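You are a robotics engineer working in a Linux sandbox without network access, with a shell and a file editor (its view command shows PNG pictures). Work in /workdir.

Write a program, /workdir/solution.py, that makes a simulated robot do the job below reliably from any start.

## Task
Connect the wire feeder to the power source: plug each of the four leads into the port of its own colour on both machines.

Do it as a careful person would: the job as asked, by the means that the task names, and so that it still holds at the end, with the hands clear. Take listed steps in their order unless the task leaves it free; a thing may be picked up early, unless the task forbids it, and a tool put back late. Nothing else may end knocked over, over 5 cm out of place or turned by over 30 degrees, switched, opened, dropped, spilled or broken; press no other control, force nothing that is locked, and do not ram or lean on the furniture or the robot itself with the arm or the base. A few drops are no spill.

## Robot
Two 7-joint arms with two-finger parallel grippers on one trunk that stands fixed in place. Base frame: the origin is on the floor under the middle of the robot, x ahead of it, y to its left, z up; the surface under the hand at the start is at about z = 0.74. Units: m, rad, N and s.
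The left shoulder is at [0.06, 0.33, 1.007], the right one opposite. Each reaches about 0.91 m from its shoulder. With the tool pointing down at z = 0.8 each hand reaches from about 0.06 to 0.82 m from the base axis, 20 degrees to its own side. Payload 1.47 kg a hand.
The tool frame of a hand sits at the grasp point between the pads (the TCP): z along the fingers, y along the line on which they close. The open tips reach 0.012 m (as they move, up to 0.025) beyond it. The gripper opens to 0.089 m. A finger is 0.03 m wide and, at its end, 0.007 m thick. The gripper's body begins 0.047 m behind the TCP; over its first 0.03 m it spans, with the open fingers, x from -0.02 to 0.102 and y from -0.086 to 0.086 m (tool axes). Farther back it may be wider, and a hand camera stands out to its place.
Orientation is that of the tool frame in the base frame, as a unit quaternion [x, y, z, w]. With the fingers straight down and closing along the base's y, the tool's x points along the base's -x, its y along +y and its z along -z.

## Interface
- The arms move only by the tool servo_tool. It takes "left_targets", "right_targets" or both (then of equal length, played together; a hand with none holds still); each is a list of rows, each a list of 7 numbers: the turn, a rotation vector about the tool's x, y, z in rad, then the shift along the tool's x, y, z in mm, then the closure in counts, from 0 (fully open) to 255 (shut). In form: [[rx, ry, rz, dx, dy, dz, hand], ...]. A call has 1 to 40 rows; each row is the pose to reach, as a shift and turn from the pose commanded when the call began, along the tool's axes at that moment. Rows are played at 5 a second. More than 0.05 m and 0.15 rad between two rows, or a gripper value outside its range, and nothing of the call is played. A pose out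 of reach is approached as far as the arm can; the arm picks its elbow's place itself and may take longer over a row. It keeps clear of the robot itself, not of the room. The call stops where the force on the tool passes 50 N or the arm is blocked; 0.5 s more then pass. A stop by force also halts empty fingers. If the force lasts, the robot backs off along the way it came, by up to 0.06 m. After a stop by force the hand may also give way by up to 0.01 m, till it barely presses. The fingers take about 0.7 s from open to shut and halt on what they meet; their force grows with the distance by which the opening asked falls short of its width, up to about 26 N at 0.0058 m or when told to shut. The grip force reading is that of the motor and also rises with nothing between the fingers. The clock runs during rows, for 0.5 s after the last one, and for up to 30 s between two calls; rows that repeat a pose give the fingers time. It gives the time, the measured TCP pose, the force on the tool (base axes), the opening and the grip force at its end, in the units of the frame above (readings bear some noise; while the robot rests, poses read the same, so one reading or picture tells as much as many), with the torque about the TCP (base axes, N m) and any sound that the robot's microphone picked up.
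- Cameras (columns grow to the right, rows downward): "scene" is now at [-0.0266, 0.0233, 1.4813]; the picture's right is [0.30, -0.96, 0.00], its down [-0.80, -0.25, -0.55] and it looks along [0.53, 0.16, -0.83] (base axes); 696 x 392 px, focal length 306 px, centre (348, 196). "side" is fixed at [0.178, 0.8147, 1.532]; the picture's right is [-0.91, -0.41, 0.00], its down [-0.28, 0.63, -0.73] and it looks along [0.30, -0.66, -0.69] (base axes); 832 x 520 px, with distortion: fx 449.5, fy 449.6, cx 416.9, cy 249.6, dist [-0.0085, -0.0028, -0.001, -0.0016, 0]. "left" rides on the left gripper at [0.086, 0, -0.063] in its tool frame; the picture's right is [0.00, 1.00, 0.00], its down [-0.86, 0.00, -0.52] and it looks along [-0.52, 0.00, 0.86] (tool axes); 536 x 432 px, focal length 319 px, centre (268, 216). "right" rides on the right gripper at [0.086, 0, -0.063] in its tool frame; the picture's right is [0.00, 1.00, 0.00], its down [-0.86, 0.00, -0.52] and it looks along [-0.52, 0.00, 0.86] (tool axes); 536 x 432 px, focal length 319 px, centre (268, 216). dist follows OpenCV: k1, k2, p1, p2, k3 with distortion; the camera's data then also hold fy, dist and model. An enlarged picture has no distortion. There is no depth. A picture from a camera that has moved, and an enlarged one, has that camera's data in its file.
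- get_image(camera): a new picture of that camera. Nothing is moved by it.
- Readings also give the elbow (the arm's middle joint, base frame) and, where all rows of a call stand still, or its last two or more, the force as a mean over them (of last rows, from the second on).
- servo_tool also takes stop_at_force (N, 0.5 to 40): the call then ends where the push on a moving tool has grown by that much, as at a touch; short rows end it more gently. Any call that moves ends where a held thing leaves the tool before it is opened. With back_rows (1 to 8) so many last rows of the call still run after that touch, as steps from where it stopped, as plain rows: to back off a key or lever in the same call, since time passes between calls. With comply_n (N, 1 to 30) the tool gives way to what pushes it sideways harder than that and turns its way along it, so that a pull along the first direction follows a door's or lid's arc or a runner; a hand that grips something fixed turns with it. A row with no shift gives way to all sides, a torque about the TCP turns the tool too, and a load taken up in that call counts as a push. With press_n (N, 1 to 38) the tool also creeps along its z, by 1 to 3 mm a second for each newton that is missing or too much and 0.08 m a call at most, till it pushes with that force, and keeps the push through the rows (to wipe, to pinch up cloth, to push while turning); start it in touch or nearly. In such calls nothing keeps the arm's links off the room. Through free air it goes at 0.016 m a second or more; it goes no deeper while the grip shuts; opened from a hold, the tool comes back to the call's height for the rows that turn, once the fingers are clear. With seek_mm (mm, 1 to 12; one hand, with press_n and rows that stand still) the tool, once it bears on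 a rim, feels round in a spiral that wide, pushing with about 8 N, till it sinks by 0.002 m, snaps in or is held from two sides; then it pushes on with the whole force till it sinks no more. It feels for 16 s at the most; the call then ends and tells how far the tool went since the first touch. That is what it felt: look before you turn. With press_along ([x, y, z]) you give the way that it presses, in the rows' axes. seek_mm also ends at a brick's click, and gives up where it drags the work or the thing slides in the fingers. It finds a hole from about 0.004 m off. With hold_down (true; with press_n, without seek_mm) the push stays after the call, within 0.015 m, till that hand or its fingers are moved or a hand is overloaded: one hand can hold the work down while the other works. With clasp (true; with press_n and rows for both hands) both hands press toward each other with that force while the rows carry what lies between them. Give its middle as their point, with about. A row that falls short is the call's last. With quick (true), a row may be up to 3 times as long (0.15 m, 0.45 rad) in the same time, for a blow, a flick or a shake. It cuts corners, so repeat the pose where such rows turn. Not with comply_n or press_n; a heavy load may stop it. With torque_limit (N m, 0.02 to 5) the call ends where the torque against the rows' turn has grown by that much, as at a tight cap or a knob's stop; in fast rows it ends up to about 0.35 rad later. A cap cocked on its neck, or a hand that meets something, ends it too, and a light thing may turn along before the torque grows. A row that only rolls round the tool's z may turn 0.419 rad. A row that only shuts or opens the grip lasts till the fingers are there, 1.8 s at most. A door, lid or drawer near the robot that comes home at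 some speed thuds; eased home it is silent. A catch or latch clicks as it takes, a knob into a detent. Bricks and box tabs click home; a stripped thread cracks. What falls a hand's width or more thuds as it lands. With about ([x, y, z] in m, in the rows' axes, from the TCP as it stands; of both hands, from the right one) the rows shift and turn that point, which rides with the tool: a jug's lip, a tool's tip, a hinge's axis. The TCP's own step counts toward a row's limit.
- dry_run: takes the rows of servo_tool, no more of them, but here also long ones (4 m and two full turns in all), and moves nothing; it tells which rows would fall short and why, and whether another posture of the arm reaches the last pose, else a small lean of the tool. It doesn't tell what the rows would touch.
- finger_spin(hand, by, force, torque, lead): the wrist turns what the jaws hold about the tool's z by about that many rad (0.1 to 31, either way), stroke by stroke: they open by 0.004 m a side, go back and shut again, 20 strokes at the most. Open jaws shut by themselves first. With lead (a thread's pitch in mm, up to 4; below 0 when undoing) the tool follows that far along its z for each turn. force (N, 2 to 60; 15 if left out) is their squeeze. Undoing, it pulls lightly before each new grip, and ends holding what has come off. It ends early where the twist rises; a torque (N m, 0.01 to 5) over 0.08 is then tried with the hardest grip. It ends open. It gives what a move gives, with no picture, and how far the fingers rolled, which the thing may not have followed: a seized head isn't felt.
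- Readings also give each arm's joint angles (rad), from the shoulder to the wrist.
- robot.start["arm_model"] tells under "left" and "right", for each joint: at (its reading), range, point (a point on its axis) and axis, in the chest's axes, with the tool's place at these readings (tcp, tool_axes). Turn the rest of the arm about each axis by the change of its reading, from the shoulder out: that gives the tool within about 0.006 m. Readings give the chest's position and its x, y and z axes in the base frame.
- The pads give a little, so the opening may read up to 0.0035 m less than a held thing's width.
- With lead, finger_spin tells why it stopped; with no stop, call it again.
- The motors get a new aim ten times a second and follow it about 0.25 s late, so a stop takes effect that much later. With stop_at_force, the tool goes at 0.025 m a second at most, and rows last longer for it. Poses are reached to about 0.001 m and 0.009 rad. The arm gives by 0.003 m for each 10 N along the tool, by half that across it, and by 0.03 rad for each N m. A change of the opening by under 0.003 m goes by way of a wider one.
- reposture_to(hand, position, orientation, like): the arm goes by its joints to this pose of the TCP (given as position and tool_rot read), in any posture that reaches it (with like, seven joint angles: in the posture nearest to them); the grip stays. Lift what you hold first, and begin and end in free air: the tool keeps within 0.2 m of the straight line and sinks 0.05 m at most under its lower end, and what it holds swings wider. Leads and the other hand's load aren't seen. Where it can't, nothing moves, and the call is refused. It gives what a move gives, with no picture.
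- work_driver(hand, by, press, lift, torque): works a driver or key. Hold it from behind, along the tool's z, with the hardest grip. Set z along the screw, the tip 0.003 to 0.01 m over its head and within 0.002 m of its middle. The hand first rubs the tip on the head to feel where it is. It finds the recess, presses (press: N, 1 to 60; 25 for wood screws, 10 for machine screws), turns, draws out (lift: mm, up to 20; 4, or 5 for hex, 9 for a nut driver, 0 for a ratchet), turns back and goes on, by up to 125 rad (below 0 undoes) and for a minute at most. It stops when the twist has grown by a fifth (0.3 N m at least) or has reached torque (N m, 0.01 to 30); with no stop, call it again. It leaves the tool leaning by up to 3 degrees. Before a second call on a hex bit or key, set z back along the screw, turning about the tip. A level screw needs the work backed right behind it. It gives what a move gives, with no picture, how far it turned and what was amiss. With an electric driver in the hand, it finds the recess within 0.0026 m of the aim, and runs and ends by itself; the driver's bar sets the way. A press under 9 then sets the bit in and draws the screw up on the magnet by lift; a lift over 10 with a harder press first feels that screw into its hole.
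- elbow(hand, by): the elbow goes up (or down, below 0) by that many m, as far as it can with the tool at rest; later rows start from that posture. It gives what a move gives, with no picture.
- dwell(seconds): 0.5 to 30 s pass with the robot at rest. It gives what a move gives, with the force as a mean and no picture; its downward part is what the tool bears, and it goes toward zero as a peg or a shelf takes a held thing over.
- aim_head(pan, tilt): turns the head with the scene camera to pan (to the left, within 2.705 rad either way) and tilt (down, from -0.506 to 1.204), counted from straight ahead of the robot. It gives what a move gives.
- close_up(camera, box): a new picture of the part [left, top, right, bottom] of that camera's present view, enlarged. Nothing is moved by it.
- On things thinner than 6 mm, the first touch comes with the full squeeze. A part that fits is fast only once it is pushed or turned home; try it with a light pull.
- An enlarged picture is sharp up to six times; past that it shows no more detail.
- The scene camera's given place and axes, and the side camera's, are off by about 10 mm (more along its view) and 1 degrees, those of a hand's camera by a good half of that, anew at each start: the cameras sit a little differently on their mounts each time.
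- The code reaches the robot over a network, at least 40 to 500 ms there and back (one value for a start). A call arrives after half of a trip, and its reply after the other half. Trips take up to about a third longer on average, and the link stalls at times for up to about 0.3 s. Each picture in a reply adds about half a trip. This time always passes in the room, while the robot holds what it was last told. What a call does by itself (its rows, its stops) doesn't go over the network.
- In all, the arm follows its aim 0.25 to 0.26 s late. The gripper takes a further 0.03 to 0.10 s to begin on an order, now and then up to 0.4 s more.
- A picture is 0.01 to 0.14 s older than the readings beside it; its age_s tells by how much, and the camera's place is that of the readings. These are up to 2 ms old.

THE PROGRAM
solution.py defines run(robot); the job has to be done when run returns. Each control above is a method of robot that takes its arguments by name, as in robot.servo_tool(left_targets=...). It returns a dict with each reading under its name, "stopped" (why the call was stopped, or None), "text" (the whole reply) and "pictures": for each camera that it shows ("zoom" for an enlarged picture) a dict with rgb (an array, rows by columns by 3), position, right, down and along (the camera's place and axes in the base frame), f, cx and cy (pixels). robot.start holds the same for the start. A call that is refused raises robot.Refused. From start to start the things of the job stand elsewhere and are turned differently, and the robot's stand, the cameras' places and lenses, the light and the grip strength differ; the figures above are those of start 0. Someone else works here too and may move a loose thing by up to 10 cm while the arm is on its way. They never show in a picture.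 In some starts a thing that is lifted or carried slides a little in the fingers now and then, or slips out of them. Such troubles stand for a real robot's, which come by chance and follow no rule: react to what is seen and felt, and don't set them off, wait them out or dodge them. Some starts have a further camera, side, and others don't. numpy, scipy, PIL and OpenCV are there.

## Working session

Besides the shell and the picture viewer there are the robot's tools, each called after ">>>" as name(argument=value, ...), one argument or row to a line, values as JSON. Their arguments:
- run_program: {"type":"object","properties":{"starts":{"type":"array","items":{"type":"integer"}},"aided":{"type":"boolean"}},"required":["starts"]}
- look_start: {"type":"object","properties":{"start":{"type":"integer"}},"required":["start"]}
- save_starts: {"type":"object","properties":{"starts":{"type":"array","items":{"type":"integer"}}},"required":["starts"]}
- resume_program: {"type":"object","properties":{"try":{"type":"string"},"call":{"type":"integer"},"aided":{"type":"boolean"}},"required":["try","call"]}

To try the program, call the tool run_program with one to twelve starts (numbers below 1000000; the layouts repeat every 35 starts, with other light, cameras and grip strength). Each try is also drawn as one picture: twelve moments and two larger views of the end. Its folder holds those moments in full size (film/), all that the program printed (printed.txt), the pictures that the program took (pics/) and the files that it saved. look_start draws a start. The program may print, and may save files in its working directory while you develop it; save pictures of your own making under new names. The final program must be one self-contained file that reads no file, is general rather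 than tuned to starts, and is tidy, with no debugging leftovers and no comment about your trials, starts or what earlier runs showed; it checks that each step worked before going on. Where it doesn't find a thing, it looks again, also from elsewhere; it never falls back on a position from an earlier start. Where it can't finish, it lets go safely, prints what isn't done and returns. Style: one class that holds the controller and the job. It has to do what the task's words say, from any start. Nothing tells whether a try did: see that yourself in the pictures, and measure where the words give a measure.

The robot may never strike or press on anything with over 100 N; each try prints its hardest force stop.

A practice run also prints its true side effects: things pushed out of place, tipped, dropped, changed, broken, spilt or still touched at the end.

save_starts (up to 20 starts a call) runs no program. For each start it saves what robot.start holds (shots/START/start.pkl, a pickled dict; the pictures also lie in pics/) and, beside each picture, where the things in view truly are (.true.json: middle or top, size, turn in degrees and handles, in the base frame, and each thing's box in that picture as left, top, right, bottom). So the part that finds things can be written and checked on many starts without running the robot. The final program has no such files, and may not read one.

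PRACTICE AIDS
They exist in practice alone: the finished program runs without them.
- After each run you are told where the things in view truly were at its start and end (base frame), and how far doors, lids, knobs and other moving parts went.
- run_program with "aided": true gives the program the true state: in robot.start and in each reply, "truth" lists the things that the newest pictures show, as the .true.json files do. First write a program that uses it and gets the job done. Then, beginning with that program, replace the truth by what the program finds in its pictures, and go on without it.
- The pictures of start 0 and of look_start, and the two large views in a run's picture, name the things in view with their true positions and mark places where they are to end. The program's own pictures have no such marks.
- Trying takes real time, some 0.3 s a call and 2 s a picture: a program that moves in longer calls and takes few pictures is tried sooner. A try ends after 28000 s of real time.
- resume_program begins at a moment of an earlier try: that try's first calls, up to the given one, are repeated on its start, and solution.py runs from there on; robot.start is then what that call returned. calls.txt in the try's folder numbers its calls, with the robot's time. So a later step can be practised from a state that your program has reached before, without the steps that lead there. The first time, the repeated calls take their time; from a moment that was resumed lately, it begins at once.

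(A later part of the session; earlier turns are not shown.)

View /workdir/my/m2.png

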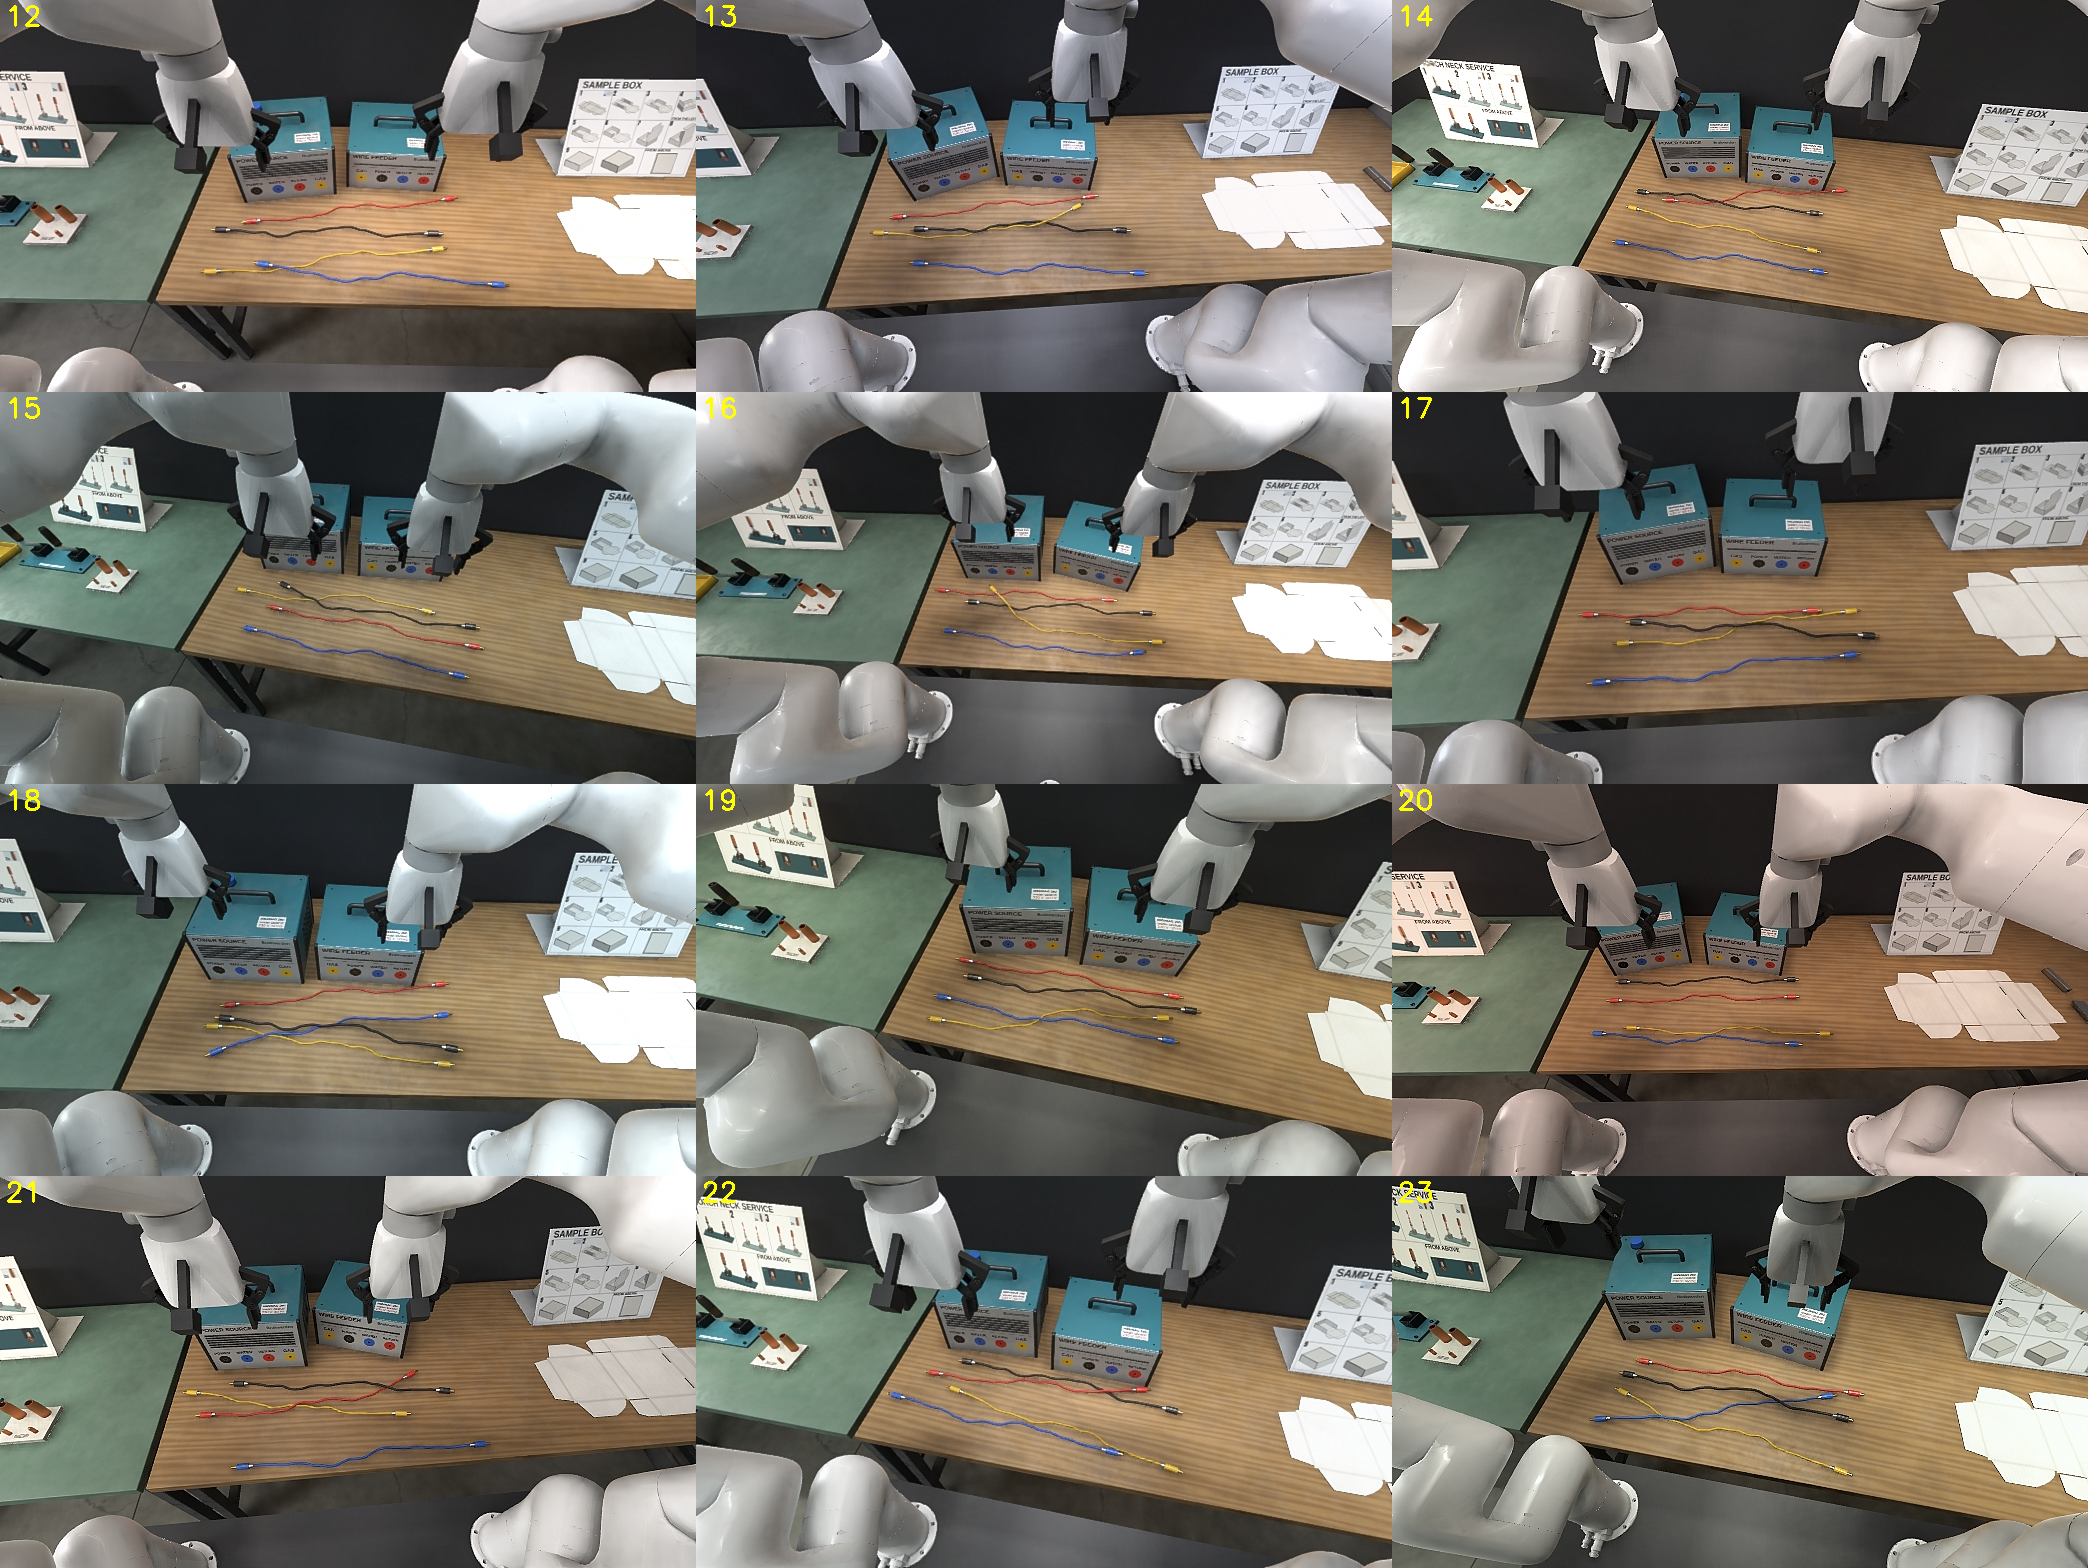

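View /workdir/my/m3.png

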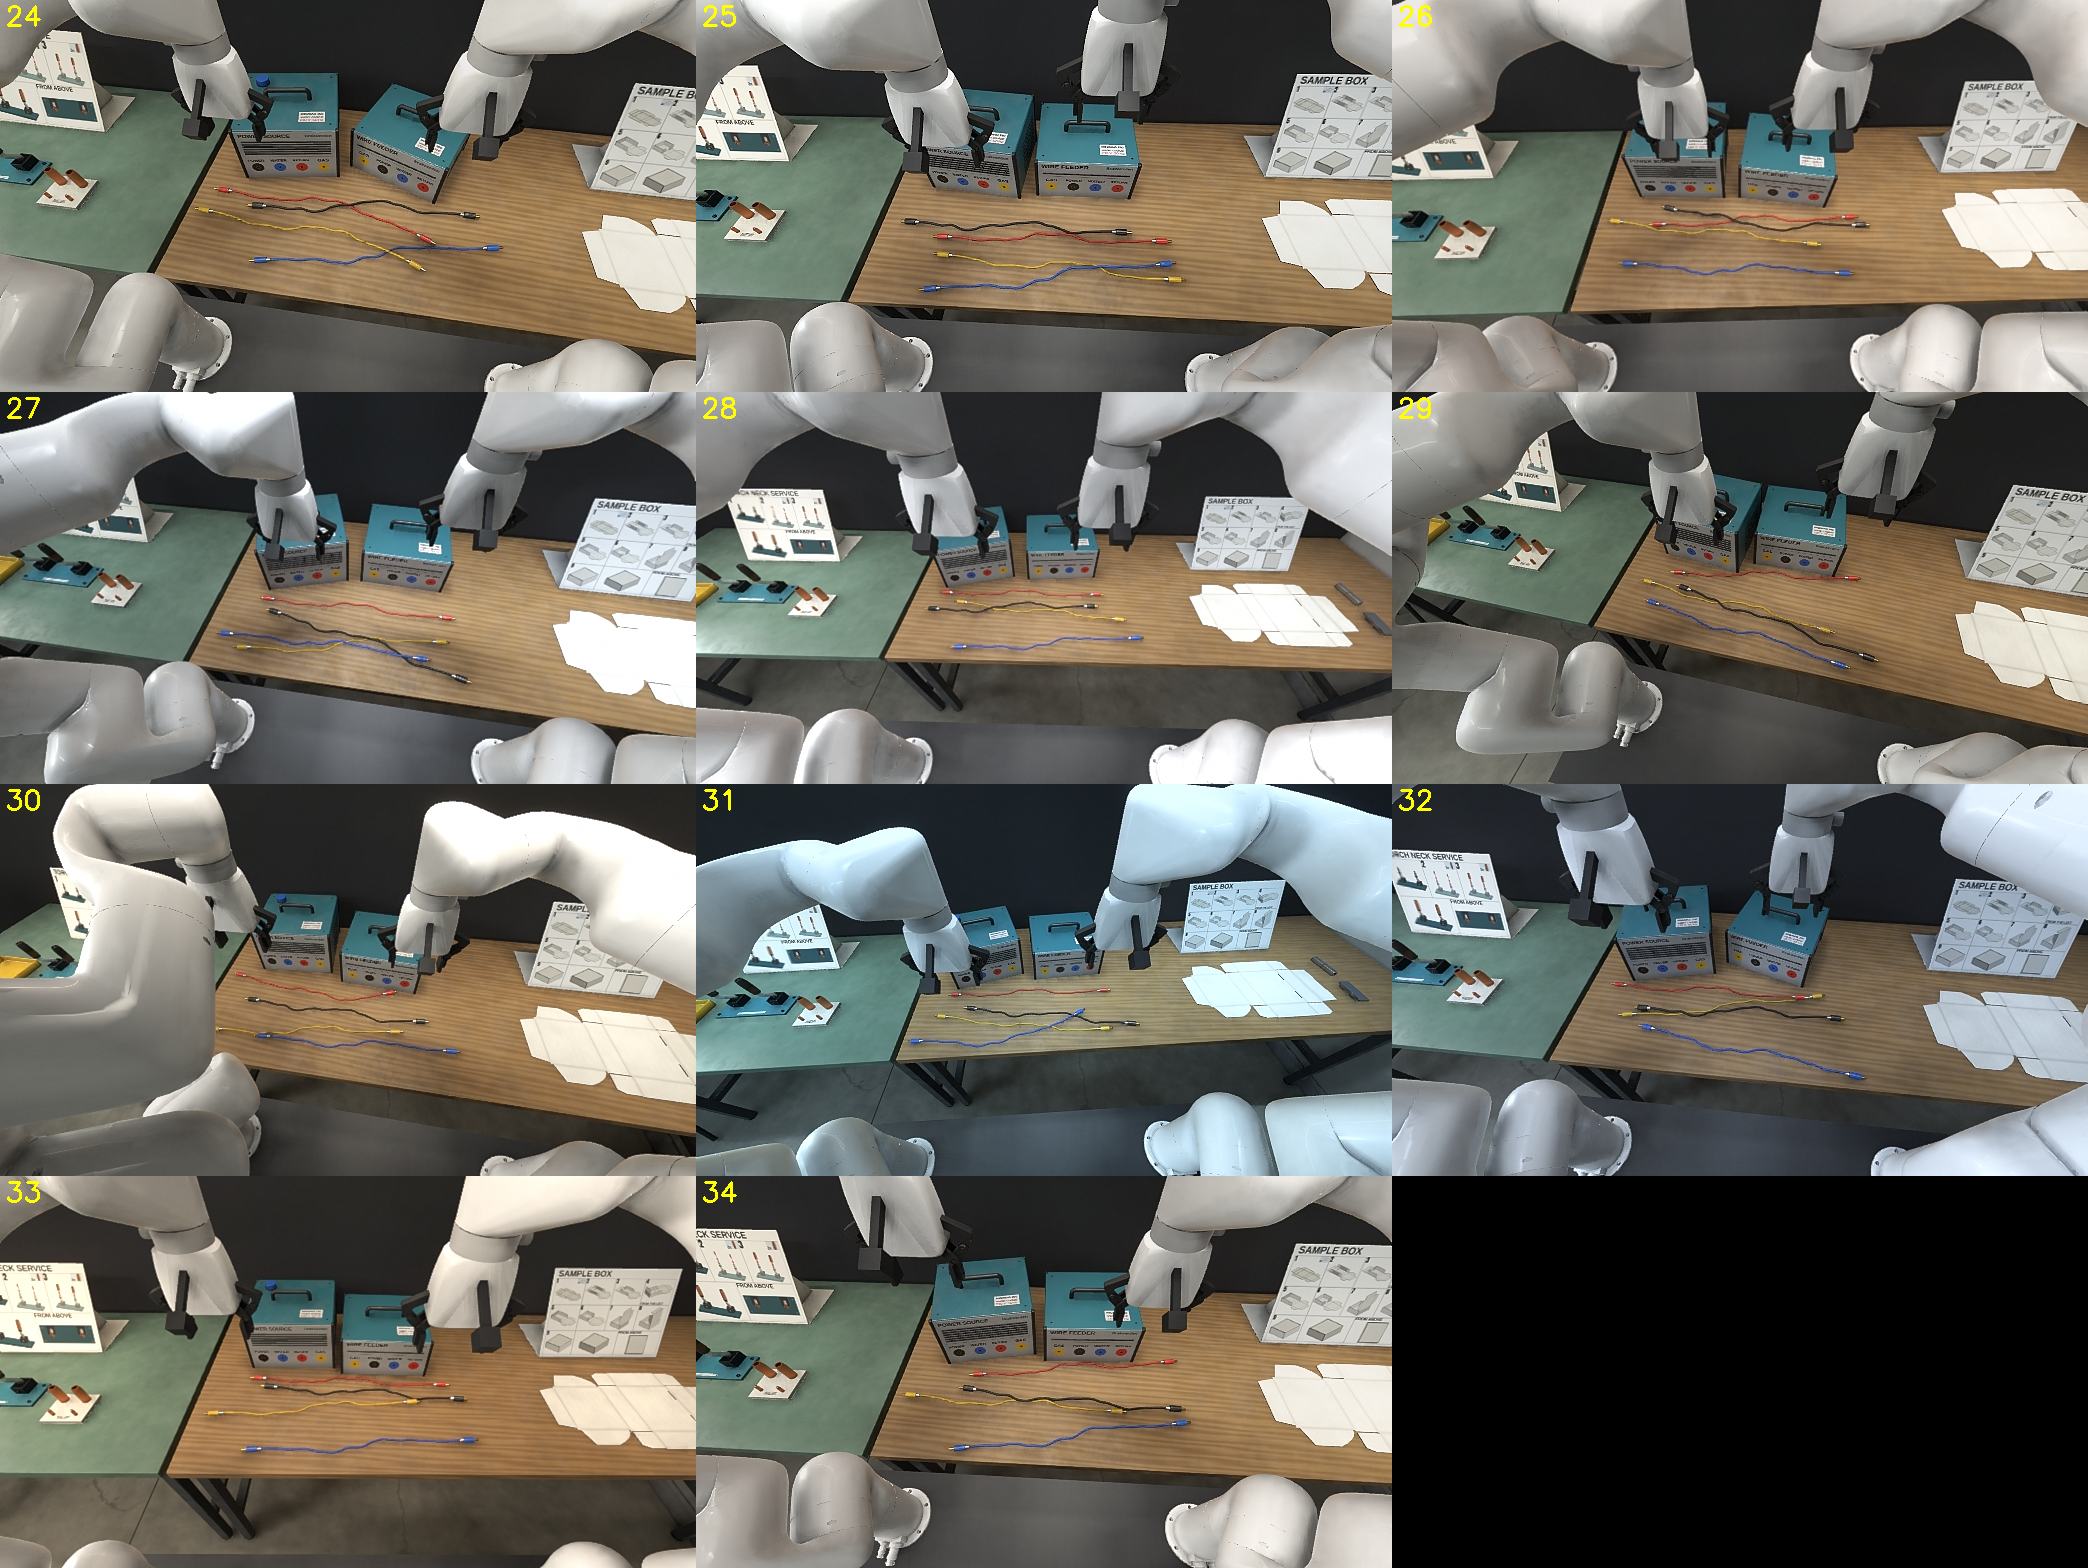

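```bash
cd /workdir; cat > my/base.py <<'E'
import numpy as np, cv2, pickle, time
from scipy.spatial.transform import Rotation as Rot
class Dev:
    def __init__(s, robot):
        s.r=robot; s.last=robot.start
        s.p={h:np.array(robot.start[h+'_position']) for h in ('left','right')}
        s.R={h:Rot.from_quat(robot.start[h+'_tool_rot']).as_matrix() for h in ('left','right')}
        s.g={h:0 for h in ('left','right')}
        s.n=0
    def move(s,h,p=None,R=None,g=None,step=0.04,hold=0,**kw):
        p0,R0=s.p[h],s.R[h]
        p=p0 if p is None else np.array(p,float); R=R0 if R is None else R; g=s.g[h] if g is None else g
        rv=Rot.from_matrix(R0.T@R).as_rotvec(); d=R0.T@(p-p0)
        n=max(1,int(np.ceil(max(np.linalg.norm(d)/step,np.linalg.norm(rv)/0.13))))
        rows=[[*(rv*k/n),*(d*1000*k/n),g] for k in range(1,n+1)]
        rows+= [rows[-1]]*hold
        rows=[[float(x) for x in r] for r in rows]
        o=s.r.servo_tool(**{h+'_targets':rows},**kw); s.last=o
        s.p[h],s.R[h],s.g[h]=p,R,g
        if o['stopped'] or kw.get('press_n'):
            s.p[h]=np.array(o[h+'_position'])
        print('move',h,np.round(p,4),'->',o[h+'_position'],'rot err',np.round(Rot.from_matrix(R.T@Rot.from_quat(o[h+'_tool_rot']).as_matrix()).as_rotvec(),4),'F',o[h+'_contact_force'],'T',o[h+'_torque'],'w',o[h+'_grip_width'],o[h+'_finger_force'],'q',o[h+'_joint angles'],o['stopped'],'t',o['clock'],list(o['pictures']))
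        return o
    def save(s,name,o):
        pickle.dump(o,open(name+'.pkl','wb'))
def tool(yaw,pitch):
    # pitch: lean of the fingers from straight down toward heading yaw
    return Rot.from_euler('z',yaw).as_matrix()@Rot.from_euler('y',-pitch).as_matrix()@np.diag([-1.,1,-1])
E
cat my/base.py > solution.py; cat >> solution.py <<'E'
def run(robot):
    d=Dev(robot)
    print([m for m in dir(robot) if not m.startswith('_')])
    print(robot.start['truth'])
    t=time.time()
    o=d.move('left',[0.40,0.42,0.86],tool(np.pi/2,0.6)); print(o['text']); print(o.keys()); print(time.time()-t)
    d.save('a',o)
    o=robot.get_image(camera='left'); print(o['text'],o.keys()); d.save('b',o); print(time.time()-t)
    o=robot.close_up(camera='left',box=[134,0,402,216]); print(o['text']); d.save('c',o); print(time.time()-t)
    o=d.move('left',[0.408,0.41,0.79],tool(np.pi/2,0.6))
    o=robot.get_image(camera='left'); d.save('d',o)
    o=d.move('left',[0.40,0.42,0.9],tool(np.pi/2,0.6))
    o=d.move('left',[0.44,0.3,0.85],tool(0,0.9))
    o=robot.get_image(camera='left'); d.save('e',o)
    o=d.move('right',[0.44,0.02,0.85],tool(-0.3,1.2))
    o=robot.get_image(camera='right'); d.save('f',o)
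    o=robot.get_image(camera='scene'); d.save('g',o)
    o=robot.close_up(camera='scene',box=[250,70,490,205]); d.save('h',o)
    o=robot.get_image(camera='side'); d.save('i',o)
    print(o['truth'])
E
```

```text
(no output)
```

>>> run_program(
  starts=[0],
  aided=true,
)

```text
start 0: the program ran to its end; ended at 16 s after 13 calls; force stops 0; side effects: none; picture: runs/003_start0/film.png
truly, at the start (base frame, m): blue water hose middle [0.282, 0.185, 0.744]; blue plug middle [0.242, 0.484, 0.747], turned 8.0 degrees; blue plug middle [0.322, -0.114, 0.747], turned -172.0 degrees; yellow gas hose middle [0.446, 0.205, 0.743]; yellow plug middle [0.442, 0.507, 0.747], turned 0.0 degrees; yellow plug middle [0.441, -0.097, 0.747], turned 173.0 degrees; black power cable middle [0.403, 0.117, 0.746]; black plug middle [0.408, 0.42, 0.749], turned -1.0 degrees; black plug middle [0.415, -0.186, 0.749], turned -173.0 degrees; red return hose middle [0.414, 0.013, 0.745]; red plug middle [0.468, 0.308, 0.748], turned -16.0 degrees; red plug middle [0.366, -0.285, 0.747], turned 172.0 degrees; wire feeder middle [0.708, -0.037, 0.835], turned -108.0 degrees
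truly, at the end (base frame, m): blue water hose middle [0.282, 0.185, 0.744]; blue plug middle [0.242, 0.484, 0.747], turned 8.0 degrees; blue plug middle [0.322, -0.114, 0.747], turned -172.0 degrees; yellow gas hose middle [0.446, 0.205, 0.743]; yellow plug middle [0.442, 0.507, 0.747], turned 0.0 degrees; yellow plug middle [0.441, -0.097, 0.747], turned 173.0 degrees; black power cable middle [0.403, 0.117, 0.746]; black plug middle [0.408, 0.42, 0.749], turned -1.0 degrees; black plug middle [0.415, -0.186, 0.749], turned -173.0 degrees; red return hose middle [0.414, 0.013, 0.745]; red plug middle [0.468, 0.308, 0.748], turned -16.0 degrees; red plug middle [0.366, -0.285, 0.747], turned 172.0 degrees; power source middle [0.71, 0.308, 0.855], turned -91.0 degrees; wire feeder middle [0.708, -0.037, 0.835], turned -108.0 degrees
 -1.065, 2.852, -2.637, 0.445, -0.813] None t 10.9 []
move right [0.44 0.02 0.85] -> [0.4401, 0.0183, 0.8474] rot err [-0.0055 -0.0009  0.0006] F [0.2, -0.1, 1.0] T [0.01, -0.05, 0.02] w 0.0887 0.0 q [0.689, 0.468, 0.489, 2.196, -1.606, 1.367, -0.562] None t 14.3 []
[{'name': 'blue water hose', 'centre': [0.282, 0.185, 0.744], 'corners': [[0.246, 0.459, 0.747], [0.319, -0.09, 0.747], [0.319, -0.09, 0.747], [0.246, 0.459, 0.747]], 'top_z': 0.748}, {'name': 'blue plug', 'centre': [0.242, 0.484, 0.747], 'size': [0.015, 0.015, 0.054], 'yaw': 8.0, 'tilt': 90, 'foot_top_z': [0.74, 0.755]}, {'name': 'blue plug', 'centre': [0.322, -0.114, 0.747], 'size': [0.015, 0.015, 0.054], 'yaw': -172.0, 'tilt': 90, 'foot_top_z': [0.74, 0.755]}, {'name': 'yellow gas hose', 'centre': [0.446, 0.205, 0.743], 'corners': [[0.441, 0.482, 0.747], [0.444, -0.072, 0.747], [0.444, -0.072, 0.747], [0.441, 0.482, 0.747]], 'top_z': 0.747}, {'name': 'yellow plug', 'centre':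 [0.442, 0.507, 0.747], 'size': [0.014, 0.014, 0.054], 'yaw': 0.0, 'tilt': 90, 'foot_top_z': [0.74, 0.754]}, {'name': 'yellow plug', 'centre': [0.441, -0.097, 0.747], 'size': [0.014, 0.014, 0.054], 'yaw': 173.0, 'tilt': 90, 'foot_top_z': [0.74, 0.754]}, {'name': 'black power cable', 'centre': [0.403, 0.117, 0.746], 'corners': [[0.408, 0.395, 0.749], [0.413, -0.161, 0.751], [0.413, -0.161, 0.751], [0.408, 0.395, 0.749]], 'top_z': 0.751}, {'name': 'black plug', 'centre': [0.408, 0.42, 0.749], 'size': [0.018, 0.018, 0.054], 'yaw': -1.0, 'tilt': 90, 'foot_top_z': [0.739, 0.759]}, {'name': 'black plug', 'centre': [0.415, -0.186, 0.749], 'size': [0.018, 0.018, 0.054], 'yaw': -173.0, 'tilt': 87, 'foot_top_z': [0.738, 0.761]}, {'name': 'red return hose', 'centre': [0.414, 0.013, 0.745], 'corners': [[0.37, -0.26, 0.747], [0.37, -0.26, 0.747], [0.461, 0.284, 0.749], [0.461, 0.284, 0.749]], 'top_z': 0.75}, {'name': 'red plug', 'centre': [0.468, 0.308, 0.748], 'size': [0.015, 0.015, 0.054], 'yaw': -16.0, 'tilt': 87, 'foot_top_z': [0.739, 0.757]}, {'name': 'red plug', 'centre': [0.366, -0.285, 0.747], 'size': [0.015, 0.015, 0.054], 'yaw': 172.0, 'tilt': 90, 'foot_top_z': [0.74, 0.755]}, {'name': 'power source', 'centre': [0.71, 0.308, 0.855], 'size': [0.28, 0.26, 0.229], 'yaw': -91.0, 'tilt': 0, 'foot_top_z': [0.74, 0.969], 'handles': [[0.71, 0.308, 0.96]]}, {'name': 'wire feeder', 'centre': [0.708, -0.037, 0.835], 'size': [0.28, 0.26, 0.189], 'yaw': -108.0, 'tilt': 0, 'foot_top_z': [0.74, 0.929], 'handles': [[0.708, -0.037, 0.92]]}]
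```

```bash
cd /workdir; ls -R runs/003_start0; cut -c1-900 runs/003_start0/printed.txt; cat runs/003_start0/calls.txt | cut -c1-200
```

```text
runs/003_start0:
a.pkl
b.pkl
c.pkl
calls.txt
d.pkl
e.pkl
f.pkl
film
film.png
g.pkl
h.pkl
i.pkl
pics
printed.txt
solution.py

runs/003_start0/film:
00_0s.png
01_0s.png
02_6s.png
03_6s.png
04_6s.png
05_11s.png
06_11s.png
07_15s.png
08_15s.png
09_15s.png
10_16s.png
11_16s.png

runs/003_start0/pics:
000_left.json
000_left.png
000_right.json
000_right.png
000_scene.json
000_scene.png
000_side.json
000_side.png
002_left.json
002_left.png
003_zoom.json
003_zoom.png
006_left.json
006_left.png
010_left.json
010_left.png
012_right.json
012_right.png
013_scene.json
013_scene.png
014_zoom.json
014_zoom.png
015_side.json
015_side.png
['Refused', 'start']
[{'name': 'blue water hose', 'centre': [0.282, 0.185, 0.744], 'corners': [[0.246, 0.459, 0.747], [0.319, -0.09, 0.747], [0.319, -0.09, 0.747], [0.246, 0.459, 0.747]], 'top_z': 0.748}, {'name': 'blue plug', 'centre': [0.242, 0.484, 0.747], 'size': [0.015, 0.015, 0.054], 'yaw': 8.0, 'tilt': 90, 'foot_top_z': [0.74, 0.755]}, {'name': 'blue plug', 'centre': [0.322, -0.114, 0.747], 'size': [0.015, 0.015, 0.054], 'yaw': -172.0, 'tilt': 90, 'foot_top_z': [0.74, 0.755]}, {'name': 'yellow gas hose', 'centre': [0.446, 0.205, 0.743], 'corners': [[0.441, 0.482, 0.747], [0.444, -0.072, 0.747], [0.444, -0.072, 0.747], [0.441, 0.482, 0.747]], 'top_z': 0.747}, {'name': 'yellow plug', 'centre': [0.442, 0.507, 0.747], 'size': [0.014, 0.014, 0.054], 'yaw': 0.0, 'tilt': 90, 'foot_top_z': [0.74, 0.754]}, {'name': 'yellow plug', 'centre': [0.441, -0.097, 0.747], 'size': [0.014, 0.014, 0.054], 'yaw': 173.0, 't
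move left [0.4  0.42 0.86] -> [0.399, 0.4214, 0.8614] rot err [-0.0021 -0.0028 -0.0068] F [0.5, 0.0, 0.2] T [0.02, -0.02, 0.03] w 0.0887 0.1 q [0.817, -0.237, -0.756, 2.609, -0.941, 1.023, -0.841] None t 3.4 []
clock: 3.4
left_position: [0.399, 0.4214, 0.8614]
left_tool_rot: [0.678, -0.673, -0.21, -0.21]
left_contact_force: [0.5, 0.0, 0.2]
left_torque: [0.02, -0.02, 0.03]
left_grip_width: 0.0887
left_finger_force: 0.1
left_joint angles: [0.817, -0.237, -0.756, 2.609, -0.941, 1.023, -0.841]
left_elbow: [0.066, 0.3747, 1.2993]
right_position: [0.4579, -0.0663, 1.1713]
right_tool_rot: [0.0, 1.0, 0.0, 0.0]
right_contact_force: [-0.2, -0.2, 0.3]
right_torque: [-0.02, 0.0, -0.04]
right_grip_width: 0.0887
right_finger_force: 0.0
right_joint angles: [0.421, 0.068, 0.176, 1.37, -0.012, 1.703, -2.548]
right_elbow: [0.1217, -0.2934, 1.2973]
left joints allow a turn about the tool's z of: [2.269, -3.84]
chest position: [0.0, -0.0, 1.0071]
chest axes: [[1.0, 0.0, 0.0], [0.0, 1.0, 0.0], [0.0, 0.0, 1.0]]
head pan, tilt: [0.3, 0.984]
dict_keys(['stopped', 'text', 'clock', 'left_position', 'left_tool_rot', 'left_contact_force', 'left_torque', 'left_grip_width', 'left_finger_force', 'left_joint angles', 'left_elbow', 'right_position', 'right_tool_rot', 'right_contact_force', 'right_torque', 'right_grip_width', 'right_finger_force', 'right_joint angles', 'right_elbow', "left joints allow a turn about the tool's z of", 'chest position', 'chest axes', 'head pan, tilt', 'truth', 'pictures'])
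1.3246700763702393
taken dict_keys(['stopped', 'text', 'taken', 'truth', 'pictures'])
2.5063796043395996
2.00 times; it has an f, cx and cy of its own
3.0334854125976562
move left [0.408 0.41  0.79 ] -> [0.4075, 0.4099, 0.7922] rot err [-0.0022 -0.0046 -0.0023] F [0.0, 0.5, -1.3] T [0.04, 0.01, 0.01] w 0.0887 0.0 q [0.824, 0.086, -0.778, 2.608, -0.894, 0.723, -0.763] None t 5.5 []
move left [0.4  0.42 0.9 ] -> [0.3937, 0.4168, 0.9008] rot err [ 0.005   0.0026 -0.003 ] F [0.1, 0.4, 0.6] T [-0.02, 0.01, -0.02] w 0.0887 0.1 q [0.841, -0.393, -0.719, 2.588, -0.932, 1.192, -0.878] None t 7.4 []
move left [0.44 0.3  0.85] -> [0.4407, 0.2998, 0.8499] rot err [0.0045 0.0022 0.0001] F [0.0, -0.1, 0.7] T [-0.02, -0.01, -0.04] w 0.0887 0.0 q [0.969, -0.468, -1.065, 2.852, -2.637, 0.445, -0.813] None t 10.9 []
move right [0.44 0.02 0.85] -> [0.4401, 0.0183, 0.8474] rot err [-0.0055 -0.0009  0.0006] F [0.2, -0.1, 1.0] T [0.01, -0.05, 0.02] w 0.0887 0.0 q [0.689, 0.468, 0.489, 2.196, -1.606, 1.367, -0.562] None t 14.3 []
[{'name': 'blue water hose', 'centre': [0.282, 0.185, 0.744], 'corners': [[0.246, 0.459, 0.747], [0.319, -0.09, 0.747], [0.319, -0.09, 0.747], [0.246, 0.459, 0.747]], 'top_z': 0.748}, {'name': 'blue plug', 'centre': [0.242, 0.484, 0.747], 'size': [0.015, 0.015, 0.054], 'yaw': 8.0, 'tilt': 90, 'foot_top_z': [0.74, 0.755]}, {'name': 'blue plug', 'centre': [0.322, -0.114, 0.747], 'size': [0.015, 0.015, 0.054], 'yaw': -172.0, 'tilt': 90, 'foot_top_z': [0.74, 0.755]}, {'name': 'yellow gas hose', 'centre': [0.446, 0.205, 0.743], 'corners': [[0.441, 0.482, 0.747], [0.444, -0.072, 0.747], [0.444, -0.072, 0.747], [0.441, 0.482, 0.747]], 'top_z': 0.747}, {'name': 'yellow plug', 'centre': [0.442, 0.507, 0.747], 'size': [0.014, 0.014, 0.054], 'yaw': 0.0, 'tilt': 90, 'foot_top_z':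 [0.74, 0.754]}, {'name': 'yellow plug', 'centre': [0.441, -0.097, 0.747], 'size': [0.014, 0.014, 0.054], 'yaw': 173.0, 't
1 3.4 s servo_tool
2 3.7 s get_image
3 4.1 s close_up
4 5.5 s servo_tool
5 5.8 s get_image
6 7.4 s servo_tool
7 10.9 s servo_tool
8 11.2 s get_image
9 14.3 s servo_tool
10 14.7 s get_image
11 15.2 s get_image
12 15.7 s close_up
13 16.1 s get_image
```

View /workdir/runs/003_start0/film.png

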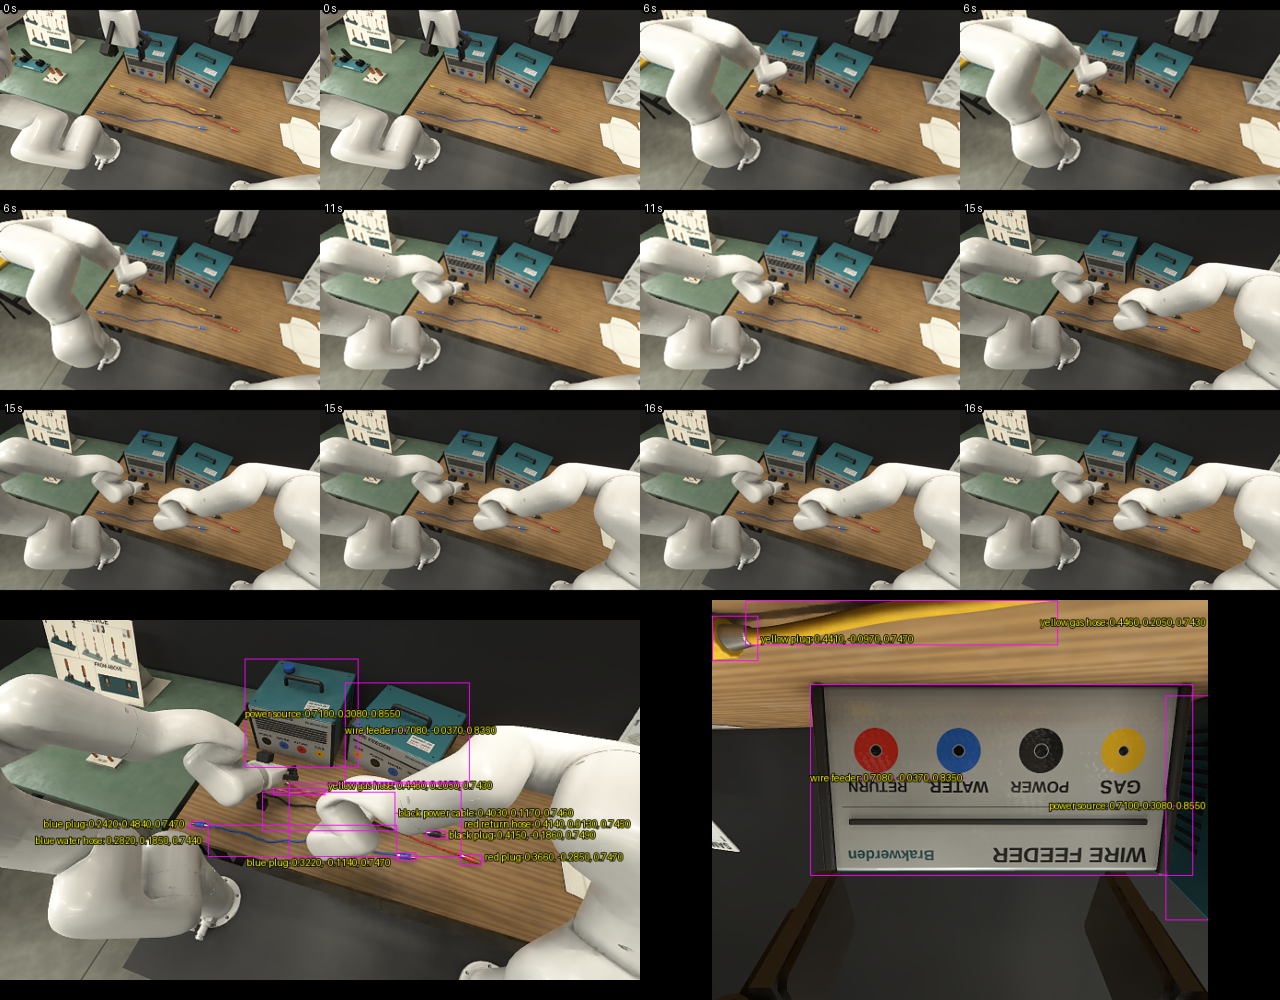

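```bash
cd /workdir; cat > my/tile.py <<'E'
import sys,cv2,numpy as np
out=sys.argv[1]; cols=int(sys.argv[2]); fs=sys.argv[3:]
ims=[cv2.imread(f) for f in fs]
for im,f in zip(ims,fs): cv2.putText(im,f.split('/')[-1][:-4],(5,18),0,0.55,(0,255,255),1)
H=max(i.shape[0] for i in ims);W=max(i.shape[1] for i in ims)
ims=[cv2.copyMakeBorder(i,0,H-i.shape[0],0,W-i.shape[1],0) for i in ims]
while len(ims)%cols: ims.append(np.zeros_like(ims[0]))
im=np.vstack([np.hstack(ims[i:i+cols]) for i in range(0,len(ims),cols)])
if im.shape[1]>1700:
    k=1700/im.shape[1]; im=cv2.resize(im,None,fx=k,fy=k,interpolation=cv2.INTER_AREA)
cv2.imwrite(out,im)
E
cd runs/003_start0/pics; python3 /workdir/my/tile.py /workdir/my/t.png 3 002_left.png 003_zoom.png 006_left.png 010_left.png 012_right.png 014_zoom.png; cat 003_zoom.json; python3 -c "
import cv2
for f in ['003_zoom','014_zoom']: print(cv2.imread(f+'.png').shape)"
```

```text
{"position": [0.3996, 0.3138, 0.8649], "right": [-1.0, 0.0, -0.003], "down": [-0.0028, 0.4137, 0.9104], "along": [0.0013, 0.9104, -0.4137], "f": 638.3, "cx": 268.0, "cy": 432.0, "age_s": 0.025}(432, 536, 3)
(392, 696, 3)
```

View /workdir/my/t.png

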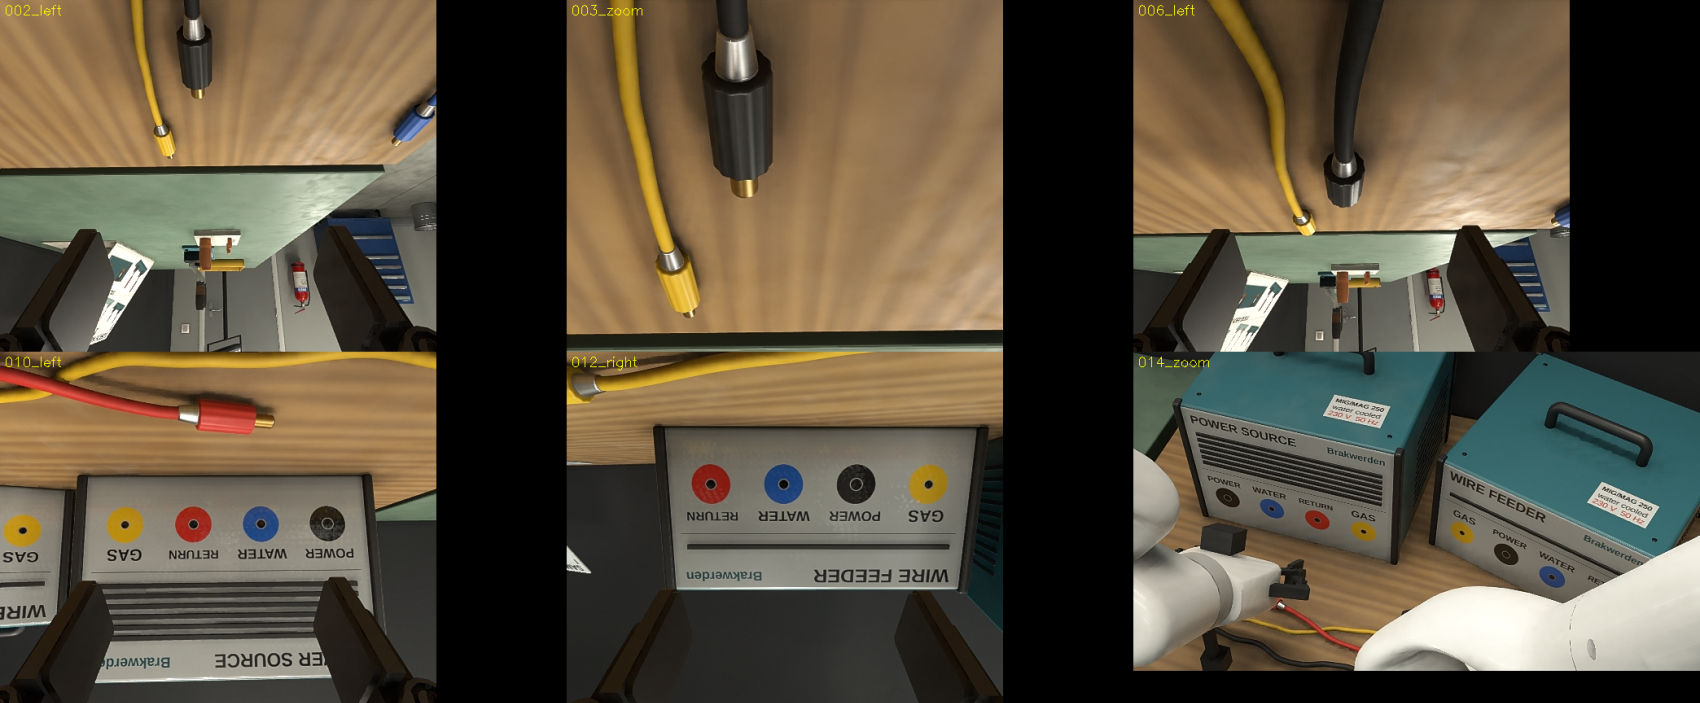

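View /workdir/runs/003_start0/pics/015_side.png

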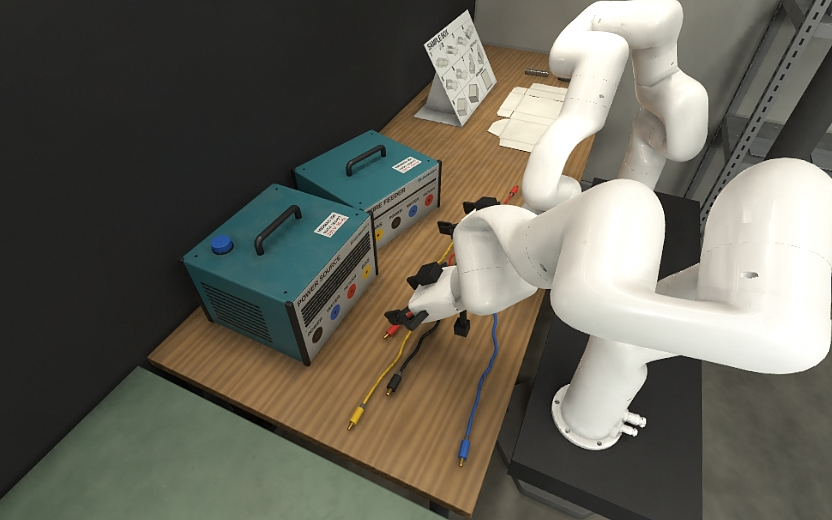

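```bash
cd /workdir; cat my/base.py > solution.py; cat >> solution.py <<'E'
def top(yaw,pitch):
    return Rot.from_euler('z',yaw).as_matrix()@Rot.from_euler('y',-pitch).as_matrix()@np.diag([1.,-1,-1])
def run(robot):
    d=Dev(robot)
    def rp(h,p,R,like=None):
        kw={} if like is None else {'like':like}
        o=robot.reposture_to(hand=h,position=list(map(float,p)),orientation=[float(x) for x in Rot.from_matrix(R).as_quat()],**kw)
        d.p[h]=np.array(p,float); d.R[h]=R
        print(o['text'])
    d.move('right',[0.40,-0.25,1.15])
    rp('right',[0.40,-0.25,1.15],top(0.3,0))
    rp('left',[0.35,0.3,1.15],top(0,0))
    d.move('left',[0.40,0.3,0.90],top(0,0),g=200)
    # right camera looks level along +y
    R=top(np.pi/2,np.pi/2+0.544)
    R2=tool(np.pi/2,np.pi/2-0.544)
    rp('right',[0.40,-0.05,1.07],R2)
    o=robot.get_image(camera='right'); d.save('a',o)
    o=robot.close_up(camera='right',box=[100,80,436,351]); d.save('b',o); d.save('b_r',robot.dwell(seconds=0.5))
    d.move('left',[0.40,0.3,0.90],top(np.pi/2,0),g=200)
    o=robot.close_up(camera='right',box=[100,80,436,351]); d.save('c',o); d.save('c_r',robot.dwell(seconds=0.5))
    for g in (0,50,100,130,160,180,220,240,255):
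        d.move('left',g=g,hold=3)
    d.move('left',g=150,hold=3)
    o=robot.close_up(camera='right',box=[100,80,436,351]); d.save('d',o); d.save('d_r',robot.dwell(seconds=0.5))
    o=robot.get_image(camera='side'); d.save('i',o)
    o=robot.dry_run(left_targets=[[0,0,0,0,0,-50,0],[0,0,0,600,0,-50,0],[0,2.0,0,0,0,-50,0]]); print({k:v for k,v in o.items() if k!='truth'})
    o=robot.dry_run(left_targets=[[0,0,0,0,0,-50,0]]); print({k:v for k,v in o.items() if k!='truth'})
E
cat > my/geo.py <<'E'
import numpy as np, cv2, pickle
def proj(c,P):
    d=np.asarray(P)-c['position']; z=d@c['along']
    return np.stack([c['cx']+c['f']*(d@c['right'])/z, c['cy']+c['f']*(d@c['down'])/z],-1)
def rect(c,O,U,V,u0,u1,v0,v1,res=0.0005,grid=0.01):
    us=np.arange(u0,u1,res); vs=np.arange(v0,v1,res)
    P=np.asarray(O)+us[None,:,None]*np.asarray(U)+vs[:,None,None]*np.asarray(V)
    uv=proj(c,P).astype(np.float32)-0.5
    im=cv2.remap(np.ascontiguousarray(c['rgb'][:,:,::-1]),uv[...,0],uv[...,1],cv2.INTER_CUBIC)
    if grid:
        ov=im.copy()
        for k in range(int(np.ceil(u0/grid)),int(u1/grid)+1):
            x=int(round((k*grid-u0)/res)); cv2.line(ov,(x,0),(x,im.shape[0]),(0,255,0) if k%5 else (0,255,255),1)
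            if k%2==0: cv2.putText(im,str(int(round(k*grid*1000))),(x+1,12),0,0.35,(255,0,255),1); cv2.putText(ov,str(int(round(k*grid*1000))),(x+1,12),0,0.35,(255,0,255),1)
        for k in range(int(np.ceil(v0/grid)),int(v1/grid)+1):
            y=int(round((k*grid-v0)/res)); cv2.line(ov,(0,y),(im.shape[1],y),(0,255,0) if k%5 else (0,255,255),1)
            if k%2==0: cv2.putText(im,str(int(round(k*grid*1000))),(1,y-1),0,0.35,(255,0,255),1); cv2.putText(ov,str(int(round(k*grid*1000))),(1,y-1),0,0.35,(255,0,255),1)
        im=cv2.addWeighted(im,0.75,ov,0.25,0)
    return im
def load(f):
    o=pickle.load(open(f,'rb')); return list(o['pictures'].values())[0]
E
```

```text
(no output)
```

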